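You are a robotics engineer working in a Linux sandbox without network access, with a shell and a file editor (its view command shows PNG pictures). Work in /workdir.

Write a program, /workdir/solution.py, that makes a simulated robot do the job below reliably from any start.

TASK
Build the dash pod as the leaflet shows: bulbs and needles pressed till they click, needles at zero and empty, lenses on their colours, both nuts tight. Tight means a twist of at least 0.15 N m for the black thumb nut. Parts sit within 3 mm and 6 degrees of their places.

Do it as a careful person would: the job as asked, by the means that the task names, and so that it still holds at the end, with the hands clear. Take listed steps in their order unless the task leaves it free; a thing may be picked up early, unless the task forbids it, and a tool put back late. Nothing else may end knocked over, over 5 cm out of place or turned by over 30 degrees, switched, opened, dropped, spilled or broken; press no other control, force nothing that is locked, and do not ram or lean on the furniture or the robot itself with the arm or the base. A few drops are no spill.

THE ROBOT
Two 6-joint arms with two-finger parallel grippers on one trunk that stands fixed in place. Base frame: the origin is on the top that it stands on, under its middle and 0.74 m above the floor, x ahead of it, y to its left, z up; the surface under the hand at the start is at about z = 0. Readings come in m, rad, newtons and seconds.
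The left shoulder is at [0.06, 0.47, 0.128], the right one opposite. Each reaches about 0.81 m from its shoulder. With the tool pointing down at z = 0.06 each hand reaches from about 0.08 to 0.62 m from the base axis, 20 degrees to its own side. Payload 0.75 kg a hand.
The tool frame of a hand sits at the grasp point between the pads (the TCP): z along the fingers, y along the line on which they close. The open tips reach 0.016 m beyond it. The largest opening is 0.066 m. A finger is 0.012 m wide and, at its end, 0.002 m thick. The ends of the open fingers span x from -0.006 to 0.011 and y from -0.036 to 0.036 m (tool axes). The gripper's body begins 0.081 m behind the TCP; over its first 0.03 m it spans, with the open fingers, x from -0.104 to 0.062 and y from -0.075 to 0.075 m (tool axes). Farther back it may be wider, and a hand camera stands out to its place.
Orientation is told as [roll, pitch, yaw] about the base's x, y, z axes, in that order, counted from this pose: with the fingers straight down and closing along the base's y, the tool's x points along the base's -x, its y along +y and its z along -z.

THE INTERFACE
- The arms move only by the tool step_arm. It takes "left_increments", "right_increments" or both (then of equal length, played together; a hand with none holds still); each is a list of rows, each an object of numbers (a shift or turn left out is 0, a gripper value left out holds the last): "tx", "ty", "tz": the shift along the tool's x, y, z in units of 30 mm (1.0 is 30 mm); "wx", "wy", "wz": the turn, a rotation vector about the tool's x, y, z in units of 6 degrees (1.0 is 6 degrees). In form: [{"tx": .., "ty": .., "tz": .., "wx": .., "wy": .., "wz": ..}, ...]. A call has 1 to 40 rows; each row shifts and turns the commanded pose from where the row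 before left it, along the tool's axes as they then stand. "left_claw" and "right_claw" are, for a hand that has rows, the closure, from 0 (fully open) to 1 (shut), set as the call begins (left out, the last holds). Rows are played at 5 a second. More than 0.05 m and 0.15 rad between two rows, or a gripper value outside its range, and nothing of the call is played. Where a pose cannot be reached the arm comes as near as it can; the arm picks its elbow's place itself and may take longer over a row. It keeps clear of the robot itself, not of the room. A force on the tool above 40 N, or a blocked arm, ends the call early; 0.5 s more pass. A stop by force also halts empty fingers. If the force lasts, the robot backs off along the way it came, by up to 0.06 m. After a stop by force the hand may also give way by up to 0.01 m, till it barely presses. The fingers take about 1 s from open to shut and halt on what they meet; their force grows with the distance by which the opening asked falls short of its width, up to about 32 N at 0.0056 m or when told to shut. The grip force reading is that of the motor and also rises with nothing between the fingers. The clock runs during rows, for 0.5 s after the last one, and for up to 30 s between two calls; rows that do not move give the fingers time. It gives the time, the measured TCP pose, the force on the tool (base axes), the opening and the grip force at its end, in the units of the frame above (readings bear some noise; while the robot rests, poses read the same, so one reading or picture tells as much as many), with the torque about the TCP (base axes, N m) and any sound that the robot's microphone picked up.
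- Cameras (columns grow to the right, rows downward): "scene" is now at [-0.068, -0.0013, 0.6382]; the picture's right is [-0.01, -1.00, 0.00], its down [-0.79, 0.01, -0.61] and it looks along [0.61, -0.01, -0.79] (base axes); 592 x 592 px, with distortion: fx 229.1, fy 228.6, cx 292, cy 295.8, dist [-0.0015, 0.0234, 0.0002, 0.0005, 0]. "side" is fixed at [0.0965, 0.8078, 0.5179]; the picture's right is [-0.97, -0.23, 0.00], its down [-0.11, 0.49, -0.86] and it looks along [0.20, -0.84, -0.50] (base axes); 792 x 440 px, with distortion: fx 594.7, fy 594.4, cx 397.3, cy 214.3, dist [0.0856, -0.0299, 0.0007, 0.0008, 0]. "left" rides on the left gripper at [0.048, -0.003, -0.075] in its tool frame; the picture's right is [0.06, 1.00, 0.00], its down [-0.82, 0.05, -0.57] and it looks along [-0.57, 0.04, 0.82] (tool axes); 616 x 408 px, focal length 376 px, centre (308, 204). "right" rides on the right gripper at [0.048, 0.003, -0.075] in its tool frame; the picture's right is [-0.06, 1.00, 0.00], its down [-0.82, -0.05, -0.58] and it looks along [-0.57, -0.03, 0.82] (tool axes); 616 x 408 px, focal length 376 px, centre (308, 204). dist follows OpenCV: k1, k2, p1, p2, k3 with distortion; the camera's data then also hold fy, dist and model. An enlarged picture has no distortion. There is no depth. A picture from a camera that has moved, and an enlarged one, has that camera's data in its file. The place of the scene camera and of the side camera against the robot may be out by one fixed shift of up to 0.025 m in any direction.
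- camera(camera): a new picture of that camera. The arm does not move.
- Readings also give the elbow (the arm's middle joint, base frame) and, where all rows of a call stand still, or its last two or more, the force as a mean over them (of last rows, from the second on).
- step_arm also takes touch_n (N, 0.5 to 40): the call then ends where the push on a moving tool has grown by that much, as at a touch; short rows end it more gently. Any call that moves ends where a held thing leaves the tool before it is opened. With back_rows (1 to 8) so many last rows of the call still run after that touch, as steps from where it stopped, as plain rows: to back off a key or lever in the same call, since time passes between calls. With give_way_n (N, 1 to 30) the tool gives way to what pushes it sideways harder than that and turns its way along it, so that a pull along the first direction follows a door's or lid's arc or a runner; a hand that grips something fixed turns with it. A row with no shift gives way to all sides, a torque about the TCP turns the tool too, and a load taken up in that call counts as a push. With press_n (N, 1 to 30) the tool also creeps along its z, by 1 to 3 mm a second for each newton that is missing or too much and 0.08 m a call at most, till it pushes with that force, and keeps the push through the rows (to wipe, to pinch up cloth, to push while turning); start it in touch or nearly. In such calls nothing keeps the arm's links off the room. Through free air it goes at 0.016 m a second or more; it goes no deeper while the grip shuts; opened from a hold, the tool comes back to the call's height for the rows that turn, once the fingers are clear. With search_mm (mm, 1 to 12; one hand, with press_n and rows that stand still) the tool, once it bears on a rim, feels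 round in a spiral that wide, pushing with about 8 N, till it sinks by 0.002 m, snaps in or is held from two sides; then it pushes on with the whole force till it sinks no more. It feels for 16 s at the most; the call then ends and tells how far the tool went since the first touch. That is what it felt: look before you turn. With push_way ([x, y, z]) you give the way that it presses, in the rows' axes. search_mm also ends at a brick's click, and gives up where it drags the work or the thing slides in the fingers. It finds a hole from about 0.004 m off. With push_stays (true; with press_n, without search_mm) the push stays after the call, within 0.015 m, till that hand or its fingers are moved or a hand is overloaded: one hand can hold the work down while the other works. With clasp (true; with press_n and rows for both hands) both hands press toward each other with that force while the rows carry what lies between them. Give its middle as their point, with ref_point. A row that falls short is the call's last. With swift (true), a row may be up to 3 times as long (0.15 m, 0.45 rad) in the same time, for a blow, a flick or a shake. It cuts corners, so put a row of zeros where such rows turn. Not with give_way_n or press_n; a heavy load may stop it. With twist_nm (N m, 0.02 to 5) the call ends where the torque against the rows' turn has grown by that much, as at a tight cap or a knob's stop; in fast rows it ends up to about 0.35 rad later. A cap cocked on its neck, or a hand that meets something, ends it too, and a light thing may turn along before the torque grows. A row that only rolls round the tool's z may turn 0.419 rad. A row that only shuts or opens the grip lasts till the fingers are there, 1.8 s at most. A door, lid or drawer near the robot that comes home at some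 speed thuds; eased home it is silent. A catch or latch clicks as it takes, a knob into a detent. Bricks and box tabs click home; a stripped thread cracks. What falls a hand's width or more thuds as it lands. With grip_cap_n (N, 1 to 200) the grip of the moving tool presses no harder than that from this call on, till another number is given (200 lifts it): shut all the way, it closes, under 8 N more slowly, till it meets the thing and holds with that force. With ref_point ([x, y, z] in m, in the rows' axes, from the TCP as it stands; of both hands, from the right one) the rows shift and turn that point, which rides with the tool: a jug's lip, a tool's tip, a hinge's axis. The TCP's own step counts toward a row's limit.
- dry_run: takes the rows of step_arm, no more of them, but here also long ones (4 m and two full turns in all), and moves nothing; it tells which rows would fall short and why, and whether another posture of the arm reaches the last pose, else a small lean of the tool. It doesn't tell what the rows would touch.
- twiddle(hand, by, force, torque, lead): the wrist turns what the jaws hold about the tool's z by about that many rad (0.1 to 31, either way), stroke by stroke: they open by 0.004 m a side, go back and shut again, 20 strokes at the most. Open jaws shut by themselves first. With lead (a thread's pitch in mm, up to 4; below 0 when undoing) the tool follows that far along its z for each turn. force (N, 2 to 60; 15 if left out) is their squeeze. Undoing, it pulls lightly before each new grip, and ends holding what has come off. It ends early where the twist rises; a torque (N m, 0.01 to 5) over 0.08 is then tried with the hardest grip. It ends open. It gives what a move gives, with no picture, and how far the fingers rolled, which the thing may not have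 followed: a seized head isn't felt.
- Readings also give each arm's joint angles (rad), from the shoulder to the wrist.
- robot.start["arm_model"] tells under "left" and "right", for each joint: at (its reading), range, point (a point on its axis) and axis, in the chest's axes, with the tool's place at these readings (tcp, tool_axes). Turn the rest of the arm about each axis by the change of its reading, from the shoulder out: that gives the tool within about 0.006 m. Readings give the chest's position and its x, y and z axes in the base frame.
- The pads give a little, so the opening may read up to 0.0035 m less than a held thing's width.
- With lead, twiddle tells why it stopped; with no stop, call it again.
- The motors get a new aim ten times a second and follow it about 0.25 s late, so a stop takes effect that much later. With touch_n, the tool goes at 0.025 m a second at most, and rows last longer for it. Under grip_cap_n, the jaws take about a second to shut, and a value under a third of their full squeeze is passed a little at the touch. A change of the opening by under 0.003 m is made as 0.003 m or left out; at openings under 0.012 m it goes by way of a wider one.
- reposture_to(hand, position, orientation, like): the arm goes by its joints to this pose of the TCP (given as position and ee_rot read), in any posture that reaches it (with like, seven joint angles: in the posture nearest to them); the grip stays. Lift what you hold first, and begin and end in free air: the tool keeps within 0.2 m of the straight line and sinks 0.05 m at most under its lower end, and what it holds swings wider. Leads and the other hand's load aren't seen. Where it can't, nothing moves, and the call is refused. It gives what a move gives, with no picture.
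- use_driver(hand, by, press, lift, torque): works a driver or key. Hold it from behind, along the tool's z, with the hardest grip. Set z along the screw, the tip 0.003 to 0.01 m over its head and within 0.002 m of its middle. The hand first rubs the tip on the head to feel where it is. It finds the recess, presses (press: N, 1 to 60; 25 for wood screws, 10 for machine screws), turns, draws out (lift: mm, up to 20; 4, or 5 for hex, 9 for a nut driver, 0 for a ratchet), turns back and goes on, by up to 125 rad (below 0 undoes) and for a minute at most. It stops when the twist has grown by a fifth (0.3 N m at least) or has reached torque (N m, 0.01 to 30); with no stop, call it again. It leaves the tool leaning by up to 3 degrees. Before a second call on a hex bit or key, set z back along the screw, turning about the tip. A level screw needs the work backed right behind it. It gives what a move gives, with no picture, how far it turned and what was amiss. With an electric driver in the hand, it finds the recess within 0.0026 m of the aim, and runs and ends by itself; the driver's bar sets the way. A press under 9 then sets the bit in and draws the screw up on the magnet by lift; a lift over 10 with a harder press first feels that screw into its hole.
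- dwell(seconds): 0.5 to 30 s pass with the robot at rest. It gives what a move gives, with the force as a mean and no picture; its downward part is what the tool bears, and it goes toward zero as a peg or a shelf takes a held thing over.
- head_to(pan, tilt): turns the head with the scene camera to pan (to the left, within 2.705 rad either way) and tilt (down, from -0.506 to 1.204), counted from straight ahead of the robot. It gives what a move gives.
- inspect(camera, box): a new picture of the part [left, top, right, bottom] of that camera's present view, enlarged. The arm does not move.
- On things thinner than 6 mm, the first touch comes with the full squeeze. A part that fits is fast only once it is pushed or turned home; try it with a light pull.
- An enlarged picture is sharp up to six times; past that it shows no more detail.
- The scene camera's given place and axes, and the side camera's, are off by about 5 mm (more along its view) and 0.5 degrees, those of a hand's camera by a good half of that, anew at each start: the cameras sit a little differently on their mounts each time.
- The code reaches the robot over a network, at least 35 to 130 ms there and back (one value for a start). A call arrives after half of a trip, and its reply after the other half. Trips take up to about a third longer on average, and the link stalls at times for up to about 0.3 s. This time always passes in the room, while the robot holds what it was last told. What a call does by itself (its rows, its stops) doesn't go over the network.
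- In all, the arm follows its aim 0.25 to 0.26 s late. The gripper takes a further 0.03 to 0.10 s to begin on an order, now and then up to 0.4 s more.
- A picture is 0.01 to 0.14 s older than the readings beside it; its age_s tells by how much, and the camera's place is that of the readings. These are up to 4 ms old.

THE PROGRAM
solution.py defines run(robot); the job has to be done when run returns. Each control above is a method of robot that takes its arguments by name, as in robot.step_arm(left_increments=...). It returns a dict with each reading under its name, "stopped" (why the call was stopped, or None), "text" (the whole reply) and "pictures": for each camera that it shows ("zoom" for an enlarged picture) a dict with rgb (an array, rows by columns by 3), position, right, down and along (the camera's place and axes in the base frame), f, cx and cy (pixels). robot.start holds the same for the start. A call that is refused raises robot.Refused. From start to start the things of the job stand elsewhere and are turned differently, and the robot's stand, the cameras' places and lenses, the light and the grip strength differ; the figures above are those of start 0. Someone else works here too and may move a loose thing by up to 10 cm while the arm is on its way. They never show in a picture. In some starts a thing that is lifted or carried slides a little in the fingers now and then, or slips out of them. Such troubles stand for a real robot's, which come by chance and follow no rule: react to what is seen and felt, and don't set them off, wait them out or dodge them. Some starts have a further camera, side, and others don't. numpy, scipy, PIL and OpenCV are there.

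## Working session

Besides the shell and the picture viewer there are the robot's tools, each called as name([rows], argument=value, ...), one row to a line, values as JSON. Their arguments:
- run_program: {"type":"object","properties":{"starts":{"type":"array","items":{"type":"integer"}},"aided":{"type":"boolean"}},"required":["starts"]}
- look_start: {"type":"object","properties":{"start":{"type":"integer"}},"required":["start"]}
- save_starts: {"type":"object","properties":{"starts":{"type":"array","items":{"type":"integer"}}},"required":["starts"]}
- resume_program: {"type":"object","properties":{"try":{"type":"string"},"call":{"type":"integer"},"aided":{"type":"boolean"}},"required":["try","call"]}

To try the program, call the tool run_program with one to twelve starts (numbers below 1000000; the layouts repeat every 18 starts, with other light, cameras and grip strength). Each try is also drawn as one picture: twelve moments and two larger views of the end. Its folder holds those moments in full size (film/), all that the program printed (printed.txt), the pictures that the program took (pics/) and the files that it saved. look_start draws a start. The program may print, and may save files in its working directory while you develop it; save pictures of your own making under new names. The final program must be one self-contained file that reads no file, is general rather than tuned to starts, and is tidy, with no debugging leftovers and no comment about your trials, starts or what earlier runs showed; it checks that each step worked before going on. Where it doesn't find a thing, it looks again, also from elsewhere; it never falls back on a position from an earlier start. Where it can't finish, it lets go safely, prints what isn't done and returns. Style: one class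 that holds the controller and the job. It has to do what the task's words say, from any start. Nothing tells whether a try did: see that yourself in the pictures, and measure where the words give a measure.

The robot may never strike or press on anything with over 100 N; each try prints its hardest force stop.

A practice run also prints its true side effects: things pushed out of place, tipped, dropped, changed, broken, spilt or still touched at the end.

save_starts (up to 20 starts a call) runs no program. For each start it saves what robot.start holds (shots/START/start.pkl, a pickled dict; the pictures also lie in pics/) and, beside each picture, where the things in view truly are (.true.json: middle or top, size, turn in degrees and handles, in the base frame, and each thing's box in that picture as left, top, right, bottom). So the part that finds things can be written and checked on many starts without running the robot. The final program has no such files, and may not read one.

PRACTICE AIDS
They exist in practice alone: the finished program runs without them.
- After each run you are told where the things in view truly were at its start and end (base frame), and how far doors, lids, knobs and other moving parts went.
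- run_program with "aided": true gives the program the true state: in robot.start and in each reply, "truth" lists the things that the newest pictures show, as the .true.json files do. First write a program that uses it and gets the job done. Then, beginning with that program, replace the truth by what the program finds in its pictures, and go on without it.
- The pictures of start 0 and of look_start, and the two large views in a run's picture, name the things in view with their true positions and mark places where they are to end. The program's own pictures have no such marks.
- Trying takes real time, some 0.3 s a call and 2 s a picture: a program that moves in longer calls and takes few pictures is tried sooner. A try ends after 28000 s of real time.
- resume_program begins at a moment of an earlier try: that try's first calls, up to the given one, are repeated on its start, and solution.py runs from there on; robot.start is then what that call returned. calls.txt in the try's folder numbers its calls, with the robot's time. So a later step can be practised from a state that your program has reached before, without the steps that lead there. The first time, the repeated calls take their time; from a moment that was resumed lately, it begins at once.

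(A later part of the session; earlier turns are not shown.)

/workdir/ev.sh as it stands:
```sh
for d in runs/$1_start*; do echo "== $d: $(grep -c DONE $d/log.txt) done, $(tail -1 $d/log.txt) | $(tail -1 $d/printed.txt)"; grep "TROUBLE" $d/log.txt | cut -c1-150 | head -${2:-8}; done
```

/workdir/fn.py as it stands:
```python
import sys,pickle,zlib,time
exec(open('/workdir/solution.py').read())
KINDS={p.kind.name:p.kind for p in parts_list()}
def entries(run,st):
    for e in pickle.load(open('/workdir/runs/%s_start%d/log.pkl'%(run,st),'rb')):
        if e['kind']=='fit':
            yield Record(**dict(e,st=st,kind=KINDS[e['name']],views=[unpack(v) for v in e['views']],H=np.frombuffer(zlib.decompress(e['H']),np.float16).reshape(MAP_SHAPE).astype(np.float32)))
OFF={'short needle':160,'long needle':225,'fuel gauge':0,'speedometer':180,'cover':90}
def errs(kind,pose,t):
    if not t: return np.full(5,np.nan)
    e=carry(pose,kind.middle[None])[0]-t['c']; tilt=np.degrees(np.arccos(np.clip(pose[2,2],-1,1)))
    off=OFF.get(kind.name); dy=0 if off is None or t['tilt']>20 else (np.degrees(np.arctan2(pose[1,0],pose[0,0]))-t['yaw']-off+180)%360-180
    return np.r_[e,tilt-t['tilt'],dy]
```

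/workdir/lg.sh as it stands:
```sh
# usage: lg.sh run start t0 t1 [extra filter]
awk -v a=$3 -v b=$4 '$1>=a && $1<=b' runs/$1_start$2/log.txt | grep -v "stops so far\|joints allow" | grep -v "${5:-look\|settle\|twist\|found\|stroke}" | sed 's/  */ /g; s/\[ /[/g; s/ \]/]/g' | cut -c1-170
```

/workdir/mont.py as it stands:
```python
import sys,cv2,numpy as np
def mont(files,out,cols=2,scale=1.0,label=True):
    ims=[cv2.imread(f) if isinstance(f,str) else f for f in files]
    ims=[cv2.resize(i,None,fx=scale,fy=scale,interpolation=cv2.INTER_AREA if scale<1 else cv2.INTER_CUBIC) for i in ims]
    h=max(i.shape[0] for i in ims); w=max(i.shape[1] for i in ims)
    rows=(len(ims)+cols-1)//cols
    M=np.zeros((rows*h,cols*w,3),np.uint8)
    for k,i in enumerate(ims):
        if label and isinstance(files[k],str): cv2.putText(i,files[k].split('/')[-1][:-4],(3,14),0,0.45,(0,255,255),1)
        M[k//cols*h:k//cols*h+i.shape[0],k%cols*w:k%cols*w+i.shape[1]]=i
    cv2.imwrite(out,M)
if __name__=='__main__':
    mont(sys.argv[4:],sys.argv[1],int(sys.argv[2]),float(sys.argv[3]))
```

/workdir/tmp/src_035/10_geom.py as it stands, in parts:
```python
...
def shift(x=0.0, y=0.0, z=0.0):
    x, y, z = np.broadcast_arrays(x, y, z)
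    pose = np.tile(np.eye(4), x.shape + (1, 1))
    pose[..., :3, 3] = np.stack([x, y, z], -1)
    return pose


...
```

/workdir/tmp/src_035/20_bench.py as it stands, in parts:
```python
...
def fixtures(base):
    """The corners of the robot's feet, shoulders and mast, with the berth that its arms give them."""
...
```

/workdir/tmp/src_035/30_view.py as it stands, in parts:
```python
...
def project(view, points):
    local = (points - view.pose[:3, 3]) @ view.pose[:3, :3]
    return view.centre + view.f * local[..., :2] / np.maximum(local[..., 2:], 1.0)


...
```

run_program(starts=[76,78,79,80,81,86,87,89], aided=true)

```text
start 76: the program ran to its end; ended at 1634 s after 991 calls; force stops 0; side effects: none; picture: runs/035_start76/film.png
truly, at the start (base frame, m): green lamp lens middle [0.33, 0.313, 0.027], turned 5.0 degrees; blue lamp lens middle [0.315, 0.2, 0.027], turned -90.0 degrees; red lamp lens middle [0.368, 0.413, 0.01], turned 1.0 degrees; orange lamp lens middle [0.315, 0.252, 0.027], turned -90.0 degrees; speedometer middle [0.41, 0.233, 0.027], turned -90.0 degrees; fuel gauge middle [0.448, 0.31, 0.027], turned 88.0 degrees; dash pod cover middle [0.411, -0.198, 0.034], turned -90.0 degrees; dash bulb middle [0.249, 0.383, 0.018], turned 1.0 degrees; dash bulb middle [0.219, 0.318, 0.018], turned 15.0 degrees; dash bulb middle [0.278, 0.248, 0.018], turned -123.0 degrees; dash bulb middle [0.214, 0.267, 0.018], turned 51.0 degrees; dash bulb middle [0.213, 0.181, 0.018], turned -2.0 degrees; long needle middle [0.249, -0.124, 0.017], turned -90.0 degrees; short needle middle [0.286, -0.166, 0.017], turned -89.0 degrees; black thumb nut middle [0.259, -0.282, 0.019], turned 44.0 degrees; black thumb nut middle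 [0.305, -0.299, 0.019], turned -36.0 degrees
truly, at the end (base frame, m): green lamp lens middle [0.323, 0.091, 0.041], turned 43.0 degrees; blue lamp lens middle [0.323, 0.057, 0.041], turned -57.0 degrees; red lamp lens middle [0.322, 0.023, 0.041], turned -150.0 degrees; orange lamp lens middle [0.323, -0.011, 0.041], turned 4.0 degrees; speedometer middle [0.375, 0.069, 0.041], turned -91.0 degrees; fuel gauge middle [0.382, -0.013, 0.041], turned -90.0 degrees; dash pod cover middle [0.36, 0.04, 0.06], turned -90.0 degrees; dash bulb middle [0.322, 0.023, 0.039], turned 177.0 degrees; dash bulb middle [0.322, 0.091, 0.039], turned 31.0 degrees; dash bulb middle [0.322, 0.057, 0.039], turned 15.0 degrees; dash bulb middle [0.322, -0.011, 0.039], turned -179.0 degrees; dash bulb middle [0.355, 0.022, 0.039], turned 56.0 degrees; long needle middle [0.369, 0.072, 0.055], turned -91.0 degrees; short needle middle [0.382, -0.006, 0.055], turned -90.0 degrees; black thumb nut middle [0.375, -0.057, 0.072], turned -82.0 degrees; black thumb nut middle [0.375, 0.135, 0.072], turned 120.0 degrees
Trouble: the bulb is not where it was
Trouble: the blue lens is not where it was
Trouble: the cover sits askew in the hand
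The dash pod is built.

start 78: the program ran to its end; ended at 1496 s after 917 calls; force stops 0; side effects: none; picture: runs/035_start78/film.png
truly, at the start (base frame, m): green lamp lens middle [0.383, 0.31, 0.027], turned 115.0 degrees; blue lamp lens middle [0.315, 0.2, 0.027], turned -90.0 degrees; red lamp lens middle [0.374, 0.363, 0.027], turned 79.0 degrees; orange lamp lens middle [0.315, 0.252, 0.027], turned -90.0 degrees; speedometer middle [0.42, 0.23, 0.027], turned -36.0 degrees; fuel gauge middle [0.437, 0.316, 0.027], turned 104.0 degrees; dash pod cover middle [0.411, -0.198, 0.034], turned -90.0 degrees; dash bulb middle [0.263, 0.376, 0.018], turned 1.0 degrees; dash bulb middle [0.25, 0.305, 0.025], turned -90.0 degrees; dash bulb middle [0.22, 0.285, 0.018], turned -87.0 degrees; dash bulb middle [0.25, 0.225, 0.025], turned -90.0 degrees; dash bulb middle [0.273, 0.153, 0.018], turned 10.0 degrees; long needle middle [0.255, -0.098, 0.017], turned -177.0 degrees; short needle middle [0.255, -0.181, 0.017], turned -90.0 degrees; black thumb nut middle [0.265, -0.233, 0.019], turned -69.0 degrees; black thumb nut middle [0.31, -0.227, 0.019], turned 77.0 degrees
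truly, at the end (base frame, m): green lamp lens middle [0.323, 0.091, 0.041], turned 134.0 degrees; blue lamp lens middle [0.322, 0.057, 0.041], turned -13.0 degrees; red lamp lens middle [0.323, 0.023, 0.041], turned 119.0 degrees; orange lamp lens middle [0.322, -0.011, 0.041], turned -38.0 degrees; speedometer middle [0.375, 0.07, 0.041], turned -90.0 degrees; fuel gauge middle [0.381, -0.013, 0.041], turned -90.0 degrees; dash pod cover middle [0.36, 0.04, 0.06], turned -90.0 degrees; dash bulb middle [0.322, 0.057, 0.039], turned -176.0 degrees; dash bulb middle [0.355, 0.023, 0.039], turned 28.0 degrees; dash bulb middle [0.322, 0.023, 0.039], turned 179.0 degrees; dash bulb middle [0.322, -0.011, 0.039], turned 96.0 degrees; dash bulb middle [0.323, 0.091, 0.039], turned 59.0 degrees; long needle middle [0.369, 0.073, 0.055], turned -91.0 degrees; short needle middle [0.381, -0.006, 0.055], turned -91.0 degrees; black thumb nut middle [0.375, -0.056, 0.072], turned -25.0 degrees; black thumb nut middle [0.376, 0.136, 0.072], turned 139.0 degrees
The dash pod is built.

start 79: the program ran to its end; ended at 1719 s after 1006 calls; force stops 0; side effects: none; picture: runs/035_start79/film.png
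truly, at the start (base frame, m): green lamp lens middle [0.424, 0.26, 0.027], turned -6.0 degrees; blue lamp lens middle [0.315, 0.15, 0.027], turned -90.0 degrees; red lamp lens middle [0.417, 0.334, 0.027], turned -154.0 degrees; orange lamp lens middle [0.314, 0.231, 0.027], turned 79.0 degrees; speedometer middle [0.41, 0.183, 0.027], turned -90.0 degrees; fuel gauge middle [0.292, 0.337, 0.027], turned -98.0 degrees; dash pod cover middle [0.411, -0.248, 0.034], turned -90.0 degrees; dash bulb middle [0.25, 0.295, 0.025], turned -90.0 degrees; dash bulb middle [0.25, 0.255, 0.025], turned -90.0 degrees; dash bulb middle [0.25, 0.215, 0.025], turned -90.0 degrees; dash bulb middle [0.227, 0.161, 0.018], turned 8.0 degrees; dash bulb middle [0.25, 0.135, 0.025], turned -90.0 degrees; long needle middle [0.251, -0.147, 0.017], turned -171.0 degrees; short needle middle [0.288, -0.247, 0.017], turned 139.0 degrees; black thumb nut middle [0.191, -0.266, 0.012], turned 88.0 degrees; black thumb nut middle [0.321, -0.339, 0.019], turned -111.0 degrees
truly, at the end (base frame, m): green lamp lens middle [0.323, 0.041, 0.041], turned 53.0 degrees; blue lamp lens middle [0.323, 0.007, 0.041], turned -11.0 degrees; red lamp lens middle [0.323, -0.027, 0.041], turned -123.0 degrees; orange lamp lens middle [0.322, -0.061, 0.041], turned 167.0 degrees; speedometer middle [0.375, 0.018, 0.041], turned -90.0 degrees; fuel gauge middle [0.381, -0.064, 0.041], turned -90.0 degrees; dash pod cover middle [0.361, -0.011, 0.06], turned -90.0 degrees; dash bulb middle [0.355, -0.027, 0.039], turned 20.0 degrees; dash bulb middle [0.322, 0.007, 0.039], turned 42.0 degrees; dash bulb middle [0.322, -0.027, 0.039], turned 61.0 degrees; dash bulb middle [0.322, 0.041, 0.039], turned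 165.0 degrees; dash bulb middle [0.322, -0.061, 0.039], turned 73.0 degrees; long needle middle [0.369, 0.021, 0.055], turned -90.0 degrees; short needle middle [0.381, -0.056, 0.055], turned -89.0 degrees; black thumb nut middle [0.375, -0.106, 0.072], turned 139.0 degrees; black thumb nut middle [0.375, 0.086, 0.072], turned -86.0 degrees
Trouble: the green lens is not where it was
The dash pod is built.

start 80: the program ran to its end; ended at 1656 s after 978 calls; force stops 0; side effects: none; picture: runs/035_start80/film.png
truly, at the start (base frame, m): green lamp lens middle [0.334, 0.289, 0.027], turned 158.0 degrees; blue lamp lens middle [0.315, 0.2, 0.027], turned -90.0 degrees; red lamp lens middle [0.33, 0.405, 0.015], turned 127.0 degrees; orange lamp lens middle [0.315, 0.252, 0.027], turned -90.0 degrees; speedometer middle [0.447, 0.211, 0.027], turned 149.0 degrees; fuel gauge middle [0.427, 0.378, 0.027], turned 178.0 degrees; dash pod cover middle [0.411, -0.198, 0.034], turned -90.0 degrees; dash bulb middle [0.242, 0.381, 0.018], turned 22.0 degrees; dash bulb middle [0.25, 0.305, 0.025], turned -90.0 degrees; dash bulb middle [0.224, 0.268, 0.018], turned 13.0 degrees; dash bulb middle [0.25, 0.225, 0.025], turned -90.0 degrees; dash bulb middle [0.213, 0.174, 0.018], turned 4.0 degrees; long needle middle [0.249, -0.124, 0.017], turned -90.0 degrees; short needle middle [0.255, -0.181, 0.017], turned -90.0 degrees; black thumb nut middle [0.216, -0.289, 0.019], turned 162.0 degrees; black thumb nut middle [0.318, -0.282, 0.019], turned 174.0 degrees
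truly, at the end (base frame, m): green lamp lens middle [0.322, 0.091, 0.041], turned -23.0 degrees; blue lamp lens middle [0.322, 0.057, 0.041], turned 123.0 degrees; red lamp lens middle [0.322, 0.023, 0.041], turned -81.0 degrees; orange lamp lens middle [0.322, -0.011, 0.041], turned 61.0 degrees; speedometer middle [0.374, 0.07, 0.041], turned -90.0 degrees; fuel gauge middle [0.381, -0.013, 0.041], turned -90.0 degrees; dash pod cover middle [0.359, 0.04, 0.06], turned -90.0 degrees; dash bulb middle [0.322, 0.023, 0.039], turned -178.0 degrees; dash bulb middle [0.355, 0.023, 0.039], turned 134.0 degrees; dash bulb middle [0.322, 0.091, 0.039], turned -135.0 degrees; dash bulb middle [0.322, -0.011, 0.039], turned 138.0 degrees; dash bulb middle [0.322, 0.057, 0.039], turned -179.0 degrees; long needle middle [0.369, 0.072, 0.055], turned -90.0 degrees; short needle middle [0.381, -0.005, 0.055], turned -90.0 degrees; black thumb nut middle [0.375, -0.056, 0.072], turned 18.0 degrees; black thumb nut middle [0.374, 0.136, 0.072], turned -48.0 degrees
Trouble: the blue lens is not where it was
Trouble: the nut sits askew in the hand
Trouble: the nut is not where it was
The dash pod is built.

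start 81: the program ran to its end; ended at 696 s after 400 calls; force stops 0; side effects: none; picture: runs/035_start81/film.png
truly, at the start (base frame, m): green lamp lens middle [0.265, 0.251, 0.027], turned 66.0 degrees; blue lamp lens middle [0.215, 0.15, 0.027], turned -90.0 degrees; red lamp lens middle [0.287, 0.312, 0.027], turned -104.0 degrees; orange lamp lens middle [0.215, 0.202, 0.027], turned -90.0 degrees; speedometer middle [0.291, 0.162, 0.027], turned -134.0 degrees; fuel gauge middle [0.361, 0.341, 0.027], turned 135.0 degrees; dash pod cover middle [0.311, -0.248, 0.034], turned -90.0 degrees; dash bulb middle [0.103, 0.336, 0.006], turned 8.0 degrees; dash bulb middle [0.12, 0.236, 0.018], turned 54.0 degrees; dash bulb middle [0.175, 0.185, 0.018], turned 55.0 degrees; dash bulb middle [0.099, 0.173, 0.006], turned 155.0 degrees; dash bulb middle [0.15, 0.135, 0.025], turned -90.0 degrees; long needle middle [0.149, -0.174, 0.017], turned -90.0 degrees; short needle middle [0.189, -0.199, 0.017], turned 96.0 degrees; black thumb nut middle [0.139, -0.346, 0.019], turned 180.0 degrees; black thumb nut middle [0.207, -0.269, 0.019], turned 9.0 degrees
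truly, at the end (base frame, m): green lamp lens middle [0.265, 0.251, 0.027], turned 66.0 degrees; blue lamp lens middle [0.215, 0.15, 0.027], turned -90.0 degrees; red lamp lens middle [0.287, 0.312, 0.027], turned -104.0 degrees; orange lamp lens middle [0.215, 0.202, 0.027], turned -90.0 degrees; speedometer middle [0.291, 0.162, 0.027], turned -134.0 degrees; fuel gauge middle [0.361, 0.341, 0.027], turned 135.0 degrees; dash pod cover middle [0.311, -0.248, 0.034], turned -90.0 degrees; dash bulb middle [0.104, 0.337, 0.006], turned 3.0 degrees; dash bulb middle [0.256, -0.027, 0.039], turned 165.0 degrees; dash bulb middle [0.175, 0.185, 0.018], turned 55.0 degrees; dash bulb middle [0.099, 0.173, 0.006], turned 155.0 degrees; dash bulb middle [0.223, -0.061, 0.039], turned -80.0 degrees; long needle middle [0.149, -0.174, 0.017], turned -90.0 degrees; short needle middle [0.189, -0.199, 0.017], turned 96.0 degrees; black thumb nut middle [0.139, -0.346, 0.019], turned 180.0 degrees; black thumb nut middle [0.207, -0.269, 0.019], turned 9.0 degrees
Trouble: the bulb is not where it was
Trouble: the bulb is not where it was
Trouble: the bulb is not where it was
Trouble: the bulb is not in the hand
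Trouble: the bulb is not where it was
Trouble: the bulb is not where it was
Trouble: the bulb is not where it was
Trouble: the bulb is not where it was
Trouble: the bulb is not where it was
Trouble: the bulb is not where it was
Trouble: the bulb is not where it was
Trouble: the bulb is not where it was
Not done: bulb, bulb, bulb, orange lens, red lens, blue lens, green lens, fuel gauge, speedometer, short needle, long needle, cover, nut, nut

start 86: the program ran to its end; ended at 1619 s after 961 calls; force stops 0; side effects: none; picture: runs/035_start86/film.png
truly, at the start (base frame, m): green lamp lens middle [0.354, 0.287, 0.027], turned 98.0 degrees; blue lamp lens middle [0.315, 0.15, 0.027], turned -90.0 degrees; red lamp lens middle [0.394, 0.306, 0.027], turned -157.0 degrees; orange lamp lens middle [0.304, 0.211, 0.027], turned 138.0 degrees; speedometer middle [0.395, 0.186, 0.027], turned 20.0 degrees; fuel gauge middle [0.449, 0.295, 0.027], turned 80.0 degrees; dash pod cover middle [0.411, -0.248, 0.034], turned -90.0 degrees; dash bulb middle [0.217, 0.36, 0.006], turned 65.0 degrees; dash bulb middle [0.25, 0.255, 0.025], turned -90.0 degrees; dash bulb middle [0.25, 0.215, 0.025], turned -90.0 degrees; dash bulb middle [0.25, 0.175, 0.025], turned -90.0 degrees; dash bulb middle [0.217, 0.091, 0.018], turned -2.0 degrees; long needle middle [0.249, -0.174, 0.017], turned -90.0 degrees; short needle middle [0.278, -0.217, 0.017], turned 131.0 degrees; black thumb nut middle [0.214, -0.283, 0.019], turned -83.0 degrees; black thumb nut middle [0.326, -0.35, 0.019], turned -153.0 degrees
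truly, at the end (base frame, m): green lamp lens middle [0.322, 0.041, 0.041], turned 164.0 degrees; blue lamp lens middle [0.322, 0.007, 0.041], turned -25.0 degrees; red lamp lens middle [0.322, -0.027, 0.041], turned -106.0 degrees; orange lamp lens middle [0.322, -0.061, 0.041], turned -80.0 degrees; speedometer middle [0.375, 0.019, 0.041], turned -90.0 degrees; fuel gauge middle [0.381, -0.063, 0.041], turned -90.0 degrees; dash pod cover middle [0.36, -0.011, 0.06], turned -91.0 degrees; dash bulb middle [0.323, 0.041, 0.039], turned 175.0 degrees; dash bulb middle [0.322, -0.027, 0.039], turned 29.0 degrees; dash bulb middle [0.355, -0.027, 0.039], turned 167.0 degrees; dash bulb middle [0.322, -0.061, 0.039], turned -170.0 degrees; dash bulb middle [0.322, 0.007, 0.039], turned 87.0 degrees; long needle middle [0.37, 0.022, 0.055], turned -90.0 degrees; short needle middle [0.381, -0.056, 0.055], turned -90.0 degrees; black thumb nut middle [0.375, -0.106, 0.072], turned 163.0 degrees; black thumb nut middle [0.376, 0.086, 0.072], turned 25.0 degrees
The dash pod is built.

start 87: the program ran to its end; ended at 1673 s after 993 calls; force stops 0; side effects: none; picture: runs/035_start87/film.png
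truly, at the start (base frame, m): green lamp lens middle [0.357, 0.332, 0.027], turned -41.0 degrees; blue lamp lens middle [0.265, 0.2, 0.027], turned -90.0 degrees; red lamp lens middle [0.317, 0.356, 0.027], turned 179.0 degrees; orange lamp lens middle [0.265, 0.252, 0.027], turned -90.0 degrees; speedometer middle [0.36, 0.233, 0.027], turned -90.0 degrees; fuel gauge middle [0.428, 0.404, 0.022], turned -79.0 degrees; dash pod cover middle [0.361, -0.198, 0.034], turned -90.0 degrees; dash bulb middle [0.211, 0.368, 0.018], turned 57.0 degrees; dash bulb middle [0.2, 0.305, 0.025], turned -90.0 degrees; dash bulb middle [0.2, 0.265, 0.025], turned -90.0 degrees; dash bulb middle [0.175, 0.228, 0.018], turned 74.0 degrees; dash bulb middle [0.192, 0.139, 0.018], turned -77.0 degrees; long needle middle [0.206, -0.109, 0.017], turned 22.0 degrees; short needle middle [0.205, -0.181, 0.017], turned -90.0 degrees; black thumb nut middle [0.167, -0.256, 0.019], turned -29.0 degrees; black thumb nut middle [0.255, -0.218, 0.019], turned 32.0 degrees
truly, at the end (base frame, m): green lamp lens middle [0.272, 0.09, 0.041], turned -15.0 degrees; blue lamp lens middle [0.272, 0.056, 0.041], turned -44.0 degrees; red lamp lens middle [0.272, 0.022, 0.041], turned -172.0 degrees; orange lamp lens middle [0.272, -0.012, 0.041], turned 3.0 degrees; speedometer middle [0.324, 0.068, 0.041], turned -90.0 degrees; fuel gauge middle [0.33, -0.014, 0.041], turned -91.0 degrees; dash pod cover middle [0.31, 0.039, 0.06], turned -90.0 degrees; dash bulb middle [0.272, 0.09, 0.039], turned -31.0 degrees; dash bulb middle [0.305, 0.022, 0.039], turned 151.0 degrees; dash bulb middle [0.271, -0.012, 0.039], turned 74.0 degrees; dash bulb middle [0.272, 0.056, 0.039], turned 14.0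 degrees; dash bulb middle [0.272, 0.022, 0.039], turned -164.0 degrees; long needle middle [0.319, 0.071, 0.055], turned -90.0 degrees; short needle middle [0.33, -0.006, 0.055], turned -91.0 degrees; black thumb nut middle [0.324, -0.057, 0.072], turned -145.0 degrees; black thumb nut middle [0.325, 0.135, 0.072], turned 109.0 degrees
Trouble: the nut is not where it was
The dash pod is built.

start 89: the program ran to its end; ended at 735 s after 464 calls; force stops 0; side effects: none; picture: runs/035_start89/film.png
truly, at the start (base frame, m): green lamp lens middle [0.266, 0.253, 0.027], turned -165.0 degrees; blue lamp lens middle [0.191, 0.138, 0.027], turned 32.0 degrees; red lamp lens middle [0.222, 0.36, 0.015], turned -60.0 degrees; orange lamp lens middle [0.215, 0.202, 0.027], turned -90.0 degrees; speedometer middle [0.351, 0.212, 0.027], turned 176.0 degrees; fuel gauge middle [0.409, 0.335, 0.021], turned 73.0 degrees; dash pod cover middle [0.311, -0.248, 0.034], turned -90.0 degrees; dash bulb middle [0.16, 0.372, 0.006], turned 175.0 degrees; dash bulb middle [0.078, 0.306, 0.006], turned -133.0 degrees; dash bulb middle [0.092, 0.157, 0.006], turned -167.0 degrees; dash bulb middle [0.15, 0.175, 0.025], turned -90.0 degrees; dash bulb middle [0.113, 0.114, 0.018], turned 61.0 degrees; long needle middle [0.137, -0.166, 0.017], turned 85.0 degrees; short needle middle [0.174, -0.23, 0.017], turned 81.0 degrees; black thumb nut middle [0.124, -0.274, 0.019], turned -154.0 degrees; black thumb nut middle [0.229, -0.303, 0.019], turned -92.0 degrees
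truly, at the end (base frame, m): green lamp lens middle [0.266, 0.253, 0.027], turned -165.0 degrees; blue lamp lens middle [0.191, 0.138, 0.027], turned 32.0 degrees; red lamp lens middle [0.222, 0.36, 0.015], turned -60.0 degrees; orange lamp lens middle [0.215, 0.202, 0.027], turned -90.0 degrees; speedometer middle [0.351, 0.212, 0.027], turned 176.0 degrees; fuel gauge middle [0.409, 0.335, 0.021], turned 73.0 degrees; dash pod cover middle [0.311, -0.248, 0.034], turned -90.0 degrees; dash bulb middle [0.16, 0.372, 0.006], turned 175.0 degrees; dash bulb middle [0.223, -0.027, 0.039], turned -104.0 degrees; dash bulb middle [0.092, 0.157, 0.006], turned -167.0 degrees; dash bulb middle [0.223, -0.061, 0.039], turned 59.0 degrees; dash bulb middle [0.256, -0.027, 0.039], turned 75.0 degrees; long needle middle [0.137, -0.166, 0.017], turned 85.0 degrees; short needle middle [0.174, -0.23, 0.017], turned 81.0 degrees; black thumb nut middle [0.124, -0.274, 0.019], turned -154.0 degrees; black thumb nut middle [0.229, -0.303, 0.019], turned -92.0 degrees
Trouble: the bulb is not where it was
Trouble: the bulb is not where it was
Trouble: the bulb is not where it was
Trouble: the bulb is not where it was
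Trouble: the bulb is not where it was
Trouble: the bulb is not where it was
Trouble: the bulb is not where it was
Trouble: the bulb is not where it was
Trouble: the bulb is not where it was
Trouble: the bulb is not where it was
Trouble: the bulb is not where it was
Trouble: the bulb is not where it was
Trouble: the bulb is not where it was
Trouble: the bulb is not where it was
Trouble: the bulb is not where it was
Trouble: the bulb is not where it was
Trouble: the bulb is not where it was
Not done: bulb, bulb, orange lens, red lens, blue lens, green lens, fuel gauge, speedometer, short needle, long needle, cover, nut, nut
```

```bash
cd /workdir && sh ev.sh 035 2>&1 | cut -c1-200 | head -60
```

```text
== runs/035_start76: 16 done, 1634 END real 2550 cpu 112 rss 298 | The dash pod is built.
458 TROUBLE the bulb is not where it was
693 TROUBLE the blue lens is not where it was
1126 TROUBLE the cover sits askew in the hand
== runs/035_start78: 16 done, 1496 END real 2349 cpu 89 rss 313 | The dash pod is built.
== runs/035_start79: 16 done, 1718 END real 2596 cpu 106 rss 290 | The dash pod is built.
812 TROUBLE the green lens is not where it was
== runs/035_start80: 16 done, 1656 END real 2572 cpu 107 rss 346 | The dash pod is built.
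689 TROUBLE the blue lens is not where it was
1230 TROUBLE the nut sits askew in the hand
1432 TROUBLE the nut is not where it was
== runs/035_start81: 2 done, 696 END real 893 cpu 120 rss 301 | Not done: bulb, bulb, bulb, orange lens, red lens, blue lens, green lens, fuel gauge, speedometer, short needle, long needle, cover, nut
334 TROUBLE the bulb is not where it was
369 TROUBLE the bulb is not where it was
405 TROUBLE the bulb is not where it was
469 TROUBLE the bulb is not in the hand
492 TROUBLE the bulb is not where it was
518 TROUBLE the bulb is not where it was
544 TROUBLE the bulb is not where it was
570 TROUBLE the bulb is not where it was
== runs/035_start86: 16 done, 1619 END real 2522 cpu 98 rss 287 | The dash pod is built.
== runs/035_start87: 16 done, 1673 END real 2686 cpu 98 rss 346 | The dash pod is built.
1147 TROUBLE the nut is not where it was
== runs/035_start89: 3 done, 735 END real 1014 cpu 148 rss 327 | Not done: bulb, bulb, orange lens, red lens, blue lens, green lens, fuel gauge, speedometer, short needle, long needle, cover, nut, nut
279 TROUBLE the bulb is not where it was
304 TROUBLE the bulb is not where it was
328 TROUBLE the bulb is not where it was
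354 TROUBLE the bulb is not where it was
378 TROUBLE the bulb is not where it was
463 TROUBLE the bulb is not where it was
487 TROUBLE the bulb is not where it was
511 TROUBLE the bulb is not where it was
```

```bash
cd /workdir && sh lg.sh 035 81 300 520 "found #[0-9]* [^b]\|blue\|settle" | grep -v "found" | head -42; echo; sh lg.sh 035 89 250 390 "found\|settle" | head -30
```

```text
307 press 6 [-0.38 0.56 0.98 0.12 -0.15 -0.] [-0.7 0.4 12.3]
308 press 11 [-0.56 0.65 0.82 -0.04 -0.51 0.43] [-2.3 -2.6 17.1]
310 REPLY {'heard': 'snap'}
310 press 16 [-0.86 0.76 -0.12 -0.04 -0.4 0.39] [0. 1.9 24.5]
313 look right share 0.89 [0.02 -0.12 -0.27 -1.08 -0.26 0.05]
321 seat #34 bulb s0.83 l0.82 c0.82 [104, 103] moved [0. 0. 0.1 -0. -0. 0.] at [6. -17. 27.1] err [0. 0. 0.3] tilt 0/0 yaw 0/165.0
321 DONE bulb [0. 0.02 0.1 -0.03 -0.03 0.02] real 395 cpu 22
321 ===== bulb
321 grasp bulb left lean 45 cost 9.8 
334 look left share 0.00 [0. 0. 0. 0. 0. 0.]
334 refit #35 bulb s0.61 l0.30 c0.43 [150, 104] moved [-0. 0. -0. -0.2 -0. -0.2] at [-151.2 353.9 14.] err [-2.3 -4.1 7.8] tilt 91/90 yaw -80/8.0 BAD
334 TROUBLE the bulb is not where it was
350 ===== bulb
350 grasp bulb left lean 38 cost 13.6 
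369 look left share 0.00 [0. 0. 0. 0. 0. 0.]
369 refit #50 bulb s0.55 l0.20 c0.36 [147, 97] moved [0.3 0.5 -0.9 0.2 -0.1 3.1] at [-151.6 354.3 13.] err [-2. -3.7 6.8] tilt 91/90 yaw -84/8.0 BAD
369 TROUBLE the bulb is not where it was
386 ===== bulb
386 grasp bulb left lean 45 cost 17.8 
405 look left share 0.00 [0. 0. 0. 0. 0. 0.]
405 refit #65 bulb s0.61 l0.31 c0.38 [149, 102] moved [-0.1 -0. 0. -0. 0. -0.3] at [-151.1 353.9 13.9] err [-2.4 -4.2 7.8] tilt 91/90 yaw -81/8.0 BAD
405 TROUBLE the bulb is not where it was
422 ===== bulb
422 grasp bulb left lean 52 cost 22.6 
440 look left share 0.00 [0. 0. 0. 0. 0. 0.]
440 refit #80 bulb s0.53 l0.39 c0.44 [148, 118] moved [-0.1 -0.7 0.6 -5. -0.3 -8.8] at [-149.3 353.3 13.5] err [-2.4 -4.9 8.4] tilt 86/90 yaw 89/8.0 BAD
440 grasp bulb left lean -52 cost 9.0 
451 look left share 0.00 [0. 0. 0. 0. 0. 0.]
451 refit #81 bulb s0.54 l0.54 c0.70 [0, 131] moved [-2.9 4.1 -0.2 6.6 0.8 9.3] at [-154.2 357.2 14.8] err [-5.3 -0.8 8.3] tilt 92/90 yaw -74/8.0 BAD
451 grasp bulb left lean -52 cost 9.0 
455 look left share 0.00 [0. 0. 0. 0. 0. 0.]
455 refit #82 bulb s0.52 l0.52 c0.74 [0, 118] moved [2.4 -0.2 -0. 1.3 0.2 1.8] at [-152.2 356.9 15.] err [-2.9 -1.1 8.3] tilt 94/90 yaw -80/8.0 BAD
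459 look left share 0.00 [0. 0. 0. 0. 0. 0.]
459 refit #83 bulb s0.50 l0.50 c0.70 [0, 115] moved [0.3 -0.5 -0.1 0.9 0.3 -0.1] at [-151.9 356.4 15.2] err [-2.6 -1.6 8.2] tilt 95/90 yaw -79/8.0 BAD
466 closed [1.26 0.91 1.77 0.45 -0.73 0.22] w 0.0 F [-0.47 -2.64 10.77]
469 TROUBLE the bulb is not in the hand
479 seat #84 bulb s0.37 l0.37 c-0.97 [107] moved [0.1 -0.6 0.4 -0.5 -0.5 0.1] at [-26.8 -17.7 27.4] err [-32.9 -0.6 0.6] tilt 1/0 yaw 0/165.0 BAD
479 ===== bulb
479 grasp bulb left lean -52 cost 14.3 
492 look left share 0.00 [0. 0. 0. 0. 0. 0.]
492 refit #99 bulb s0.51 l0.13 c0.58 [147, 147] moved [0. -0.2 -0.2 -1.9 0.1 -1.9] at [-149.3 354. 14.5] err [-2.9 -5.2 9.] tilt 88/90 yaw 87/3.0 BAD
492 TROUBLE the bulb is not where it was

256 peck [-0.43 -0.05 -1.72 -0.17 0.27 0.29] [-1.01 0.36 -0.1] [0. 0. 0.] [-1.5 0.5 3.3]
259 pushed 3 [0.49 -0.05 1.45 0. 0.04 0.06] w 10.2 F [-0.7 4.7 11.]
260 REPLY {'heard': 'snap'}
260 pushed 7 [0.29 0.14 0.5 0.19 -0.25 -0.07] w 10.2 F [-1.4 3. 15.4]
265 look left share 0.83 [0.01 0.21 -0.16 0.49 -0.36 0.69]
272 seat #30 bulb s0.81 l0.75 c0.86 [104, 109] moved [0. 0. 0.2 -0.2 0.3 0.] at [6. -17. 27.2] err [0. 0. 0.4] tilt 0/0 yaw 0/75.0
272 DONE bulb [0.02 0.04 0.25 -0.2 0.25 0.02] real 340 cpu 19
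272 ===== bulb
272 grasp bulb left lean -52 cost 7.0 
279 look left share 1.00 [-0.25 -0.05 -0.86 -0.42 0.69 -0.7]
279 refit #31 bulb s0.21 l0.01 c0.07 [148, 157] moved [-0.1 -1. -0.1 0.2 -0. -0.8] at [-109.2 363.7 56.4] err [-19.7 -30.5 50.4] tilt 90/90 yaw -94/175.0 BAD
279 TROUBLE the bulb is not where it was
290 ===== bulb
290 grasp bulb left lean 38 cost 8.4 
304 look left share 0.00 [0. 0. 0. 0. 0. 0.]
304 refit #46 bulb s0.24 l0.02 c0.04 [147, 101] moved [0.3 -0.9 -0.7 -0.2 0. -0.2] at [-109.1 363.9 55.7] err [-19.4 -30.3 49.8] tilt 90/90 yaw 81/175.0 BAD
304 TROUBLE the bulb is not where it was
314 ===== bulb
314 grasp bulb left lean -45 cost 10.0 
328 look left share 1.00 [0.07 -0.14 -0.22 -0.11 0.55 1.05]
328 refit #61 bulb s0.27 l0.04 c0.01 [146, 154] moved [-0. -1.8 -0. -4. 0.3 -3.5] at [-108.4 362.8 55.6] err [-19.7 -31.3 50.5] tilt 86/90 yaw 84/175.0 BAD
328 TROUBLE the bulb is not where it was
340 ===== bulb
340 grasp bulb left lean 45 cost 11.9 
354 look left share 0.00 [0. 0. 0. 0. 0. 0.]
354 refit #76 bulb s0.29 l0.03 c0.07 [146, 117] moved [-0. -1.9 -0.1 -4. 0.3 -4.] at [-108.3 362.8 55.6] err [-19.7 -31.3 50.4] tilt 86/90 yaw 83/175.0 BAD
354 TROUBLE the bulb is not where it was
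364 ===== bulb
364 grasp bulb left lean -38 cost 12.1 
378 look left share 1.00 [-0.15 0.09 -0.47 -0.86 0.26 0.54]
```

```bash
cd /workdir && for a in "76 440 459" "76 680 694" "76 1100 1127" "79 800 813" "80 675 690" "80 1205 1231" "80 1420 1433" "87 1135 1148"; do set -- $a; echo "-- $a"; sh lg.sh 035 $1 $2 $3 "found\|settle\|=====\|DONE" | tail -5; done
```

```text
-- 76 440 459
446 look left share 0.00 [0. 0. 0. 0. 0. 0.]
454 tumble lean -52 cost 6.1
458 look left share 0.00 [0. 0. 0. 0. 0. 0.]
458 refit #48 bulb s0.37 l0.31 c0.62 [151, 155] moved [-0.9 0. -0.3 -1.3 0.6 6.3] at [45.5 274.6 18.5] err [1.1 0.2 -0.] tilt 92/90 yaw 70/156.0
458 TROUBLE the bulb is not where it was
-- 76 680 694
687 seat #84 red lens s0.84 l0.92 c0.95 [95, 71] moved [0.2 0.4 0.1 -0.1 -0.4 -0.2] at [-26.7 -16.7 26.1] err [0.2 0.4 0.3] tilt 0/0 yaw -0/-150.0
687 grasp blue lens left lean 0 cost 2.6 
693 look left share 0.87 [-0.11 -0.56 -0.24 0.99 -1.24 1.16]
693 refit #85 blue lens s0.47 l0.00 c-0.01 [104, 110] moved [-0. 0. -0. -0. 0. -0.] at [-34.9 160. 11.8] err [-12. -70.9 0.1] tilt 0/0 yaw -13/-90.0 BAD
693 TROUBLE the blue lens is not where it was
-- 76 1100 1127
1119 peck [0.6 1.11 -28.8 0.55 -0.02 -0.4] [0. 0. 0.] [0. 0. 0.] [-5.3 -4.9 -0.4]
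1124 pushed 3 [0.45 -0.35 -1.37 -0.09 0.05 0.1] w 5.3 F [1.8 2.6 7.9]
1126 look right share 0.32 [0.02 -0.24 0.24 0.91 0.42 -1.22]
1126 grip #148 cover s0.53 l0.31 c0.59 [450, 38] moved [0.1 0.3 0.4 0.1 0.2 -0.3] at [0.2 -0.7 37.4] err [-0.6 -0.7 -0.8] tilt 0/0 yaw 0/-90.0
1126 TROUBLE the cover sits askew in the hand
-- 79 800 813
806 seat #87 blue lens s0.78 l0.73 c0.94 [91, 110] moved [0.3 0.4 0.1 0. -0.2 -0.1] at [-26.6 17.4 26.1] err [-0.7 0.4 0.4] tilt 0/0 yaw -0/-11.0
806 grasp green lens left lean 0 cost 2.5 
812 look left share 0.00 [0. 0. 0. 0. 0. 0.]
812 refit #88 green lens s0.45 l0.00 c0.08 [100, 110] moved [-0.1 0. -0. 0. -0.1 0.] at [74.3 270.1 11.8] err [-17.8 -55.9 0.1] tilt 1/0 yaw 27/-6.0 BAD
812 TROUBLE the green lens is not where it was
-- 80 675 690
683 seat #74 red lens s0.74 l0.64 c0.95 [92, 110] moved [0. 0.3 0.1 -0.1 -0.2 -0.] at [-26.9 -16.7 26.1] err [0. 0.3 0.3] tilt 0/0 yaw -0/-81.0
683 grasp blue lens left lean 0 cost 2.5 
689 look left share 0.99 [-0.12 -0.31 -0.25 1.16 -0.45 -0.96]
689 refit #75 blue lens s0.47 l0.00 c0.00 [103, 110] moved [-0.1 0.1 -0. -0. -0.1 -0.1] at [-34.9 160.1 11.8] err [-85. 14.1 0.1] tilt 0/0 yaw 22/-92.0 BAD
689 TROUBLE the blue lens is not where it was
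-- 80 1205 1231
1214 refit #141 nut s0.47 l0.39 c0.88 [86, 133] moved [0.2 -0.1 -0.4 -0.4 -0.1 -3.] at [-100.9 -41.4 13.3] err [-1. 0.7 1.3] tilt 1/0 yaw -32/-157.0
1228 closed [-0.34 0.61 -0.06 0.29 -0.4 0.14] w 22.4 F [-0.38 0.88 2.86]
1230 look left share 0.67 [0.13 -0.64 -0.64 1.59 1.63 0.86]
1230 grip #142 nut s0.33 l0.29 c0.84 [29, 87] moved [0. 0. -0.1 -0. -0. -0.] at [-99.8 -40.7 43.1] err [-0.9 0.3 1.1] tilt 1/0 yaw -29/-157.0
1230 TROUBLE the nut sits askew in the hand
-- 80 1420 1433
1423 seat #145 nut s0.57 l0.41 c-0.06 [144, 133] moved [-1.1 0.5 -0.3 -0.1 -0.1 0.] at [24.9 96.5 65.] err [0.9 -0.5 0.] tilt 0/0 yaw 0/-47.0
1423 grasp nut right lean 0 cost 2.7 
1432 look right share 0.00 [0. 0. 0. 0. 0. 0.]
1432 refit #146 nut s0.53 l0.27 c0.89 [139, 133] moved [-0.4 0.1 0.6 -0.2 0.1 -0.3] at [-134.4 -329. 12.4] err [-0.5 0. 0.4] tilt 1/0 yaw -31/162.0
1432 TROUBLE the nut is not where it was
-- 87 1135 1148
1140 seat #125 cover s0.57 l0.58 c0.38 [487, 68] moved [-0. -0.1 0. -0. -0.1 -0.1] at [-0. -0.1 38.] err [0. -0.1 -0.1] tilt 0/0 yaw -0/-90.0
1140 grasp nut right lean 0 cost 21.3 
1147 look right share 0.00 [0. 0. 0. 0. 0. 0.]
1147 refit #126 nut s0.00 l0.00 c-1.00 [135, 133] moved [0. 0. 0. 0. 0. 0.] at [-45.1 -258. 12.4] err [11.8 -86. 0.4] tilt 1/0 yaw -53/32.0 BAD
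1147 TROUBLE the nut is not where it was
```

```bash
cd /workdir && cat pn.py | head -30; cat > t.py <<'EOF'
from fn import *
import glob
ims=[]
for st in (81,89):
    im=cv2.imread(sorted(glob.glob('runs/035_start%d/ov/pano*'%st))[0]); h,w=im.shape[:2]; print(im.shape)
    ims.append(cv2.resize(im[int(h*.45):,:int(w*.42)],(800,480),interpolation=cv2.INTER_CUBIC))
cv2.imwrite('tmp/a.png',np.vstack(ims))
EOF
python t.py
```

```text
import glob,pickle
exec(''.join(open(f).read() for f in sorted(glob.glob('/workdir/src/*.py')))+open('/workdir/devx.py').read())
from mont import mont
def pano(s):
    d=pickle.load(open('/workdir/pano/%d.pkl'%s,'rb')); v=Record(**d['view']); v.covered|=cv2.dilate(np.uint8(v.image.max(2)==0),np.ones((9,9),np.uint8)); v.image=v.image.astype(np.float32); return v,d['truth'],d['base']
STARTS=sorted(int(f.split('/')[-1][:-4]) for f in glob.glob('/workdir/pano/*.pkl'))
NAME={'dash bulb':'bulb','black thumb nut':'nut','dash pod cover':'cover'}
def nm(t): return NAME.get(t['name'],t['name'].replace(' lamp',''))
def ground_point(v,px,z):
    r=v.pose[:3,:3]@np.r_[(np.array(px)-v.centre)/v.f,1]; return v.pose[:3,3]+r*(z-v.pose[2,3])/r[2]
def ref(s):
    f='/workdir/tmp/ref%d.pkl'%s
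    if os.path.exists(f): return pickle.load(open(f,'rb'))
    v,tr,b=pano(s); out=[]; K={p.kind.name:p for p in parts_list()}
    for t in tr:
        p=K[nm(t)]; k=p.kind; R=frame(p.seat[:3,:3],(0,0,0))
        if not t['tilt']:
            c=carry(R,np.vstack([q.corners for q in k.pieces]))
            P=shift(*t['c'])@spin('z',np.radians(t['yaw']+90))@shift(*-(c.min(0)+c.max(0))/2)@R
        else:
            o=[]
            for az in range(0,360,20) if t['tilt']<178 else [0]:
              for yaw in ([0] if k.round else [az2-az for az2 in (t['yaw']+90+np.degrees(np.arctan2(R[1,0],R[0,0])),)] if t['tilt']<60 else range(0,360,10)):
                P=shift(*t['c'])@spin('z',np.radians(az))@spin('y',np.radians(t['tilt']))@spin('z',np.radians(yaw))@shift(*-k.middle)
                o.append(fit_part([v],k,P,BENCH_HEIGHTS,spread_along(np.eye(4),(2,2,.5),(.03,.03,.2)),(3,2,1.5,1))[::-1])
            P=max(o,key=lambda a:a[0])[1]
        P,sh=fit_part([v],k,P,BENCH_HEIGHTS,spread_along(np.eye(4),(1,1,.3),(.01,.01,.03)),(1.5,1,.8))
        out.append((k.name,P,sh,t['tilt']))
    pickle.dump(out,open(f,'wb')); return out
(617, 1410, 3)
(674, 1631, 3)
```

View /workdir/tmp/a.png

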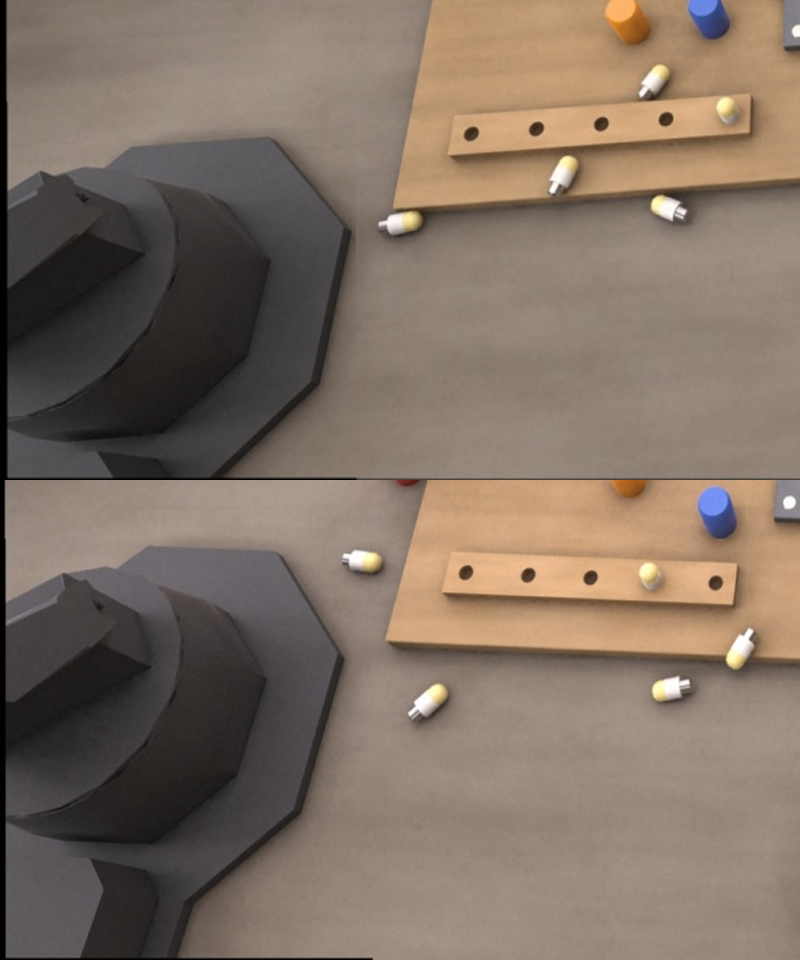

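```bash
cd /workdir; cat > t.py <<'EOF'
from fn import *
ims=[]
for st,n in ((89,31),(81,35)):
  for e in entries('035',st):
    if e.n==n:
        v=e.views[0]; im=np.ascontiguousarray((255*(v.image[:,:,::-1]/255)**.6).astype(np.uint8)); print(im.shape)
        base=shift(-250,10.)
        for c in fixtures(base)[2:3]:
            for z,col in ((0,(0,255,0)),(12,(0,255,255)),(52,(0,0,255))):
                p=c[:8].copy(); p[:,2]=z; cv2.polylines(im,[cv2.convexHull(np.int32(project(v,p)))],True,col,1)
        ims.append(im)
cv2.imwrite('tmp/a.png',np.hstack(ims))
EOF
python t.py
```

```text
(592, 592, 3)
(592, 592, 3)
```

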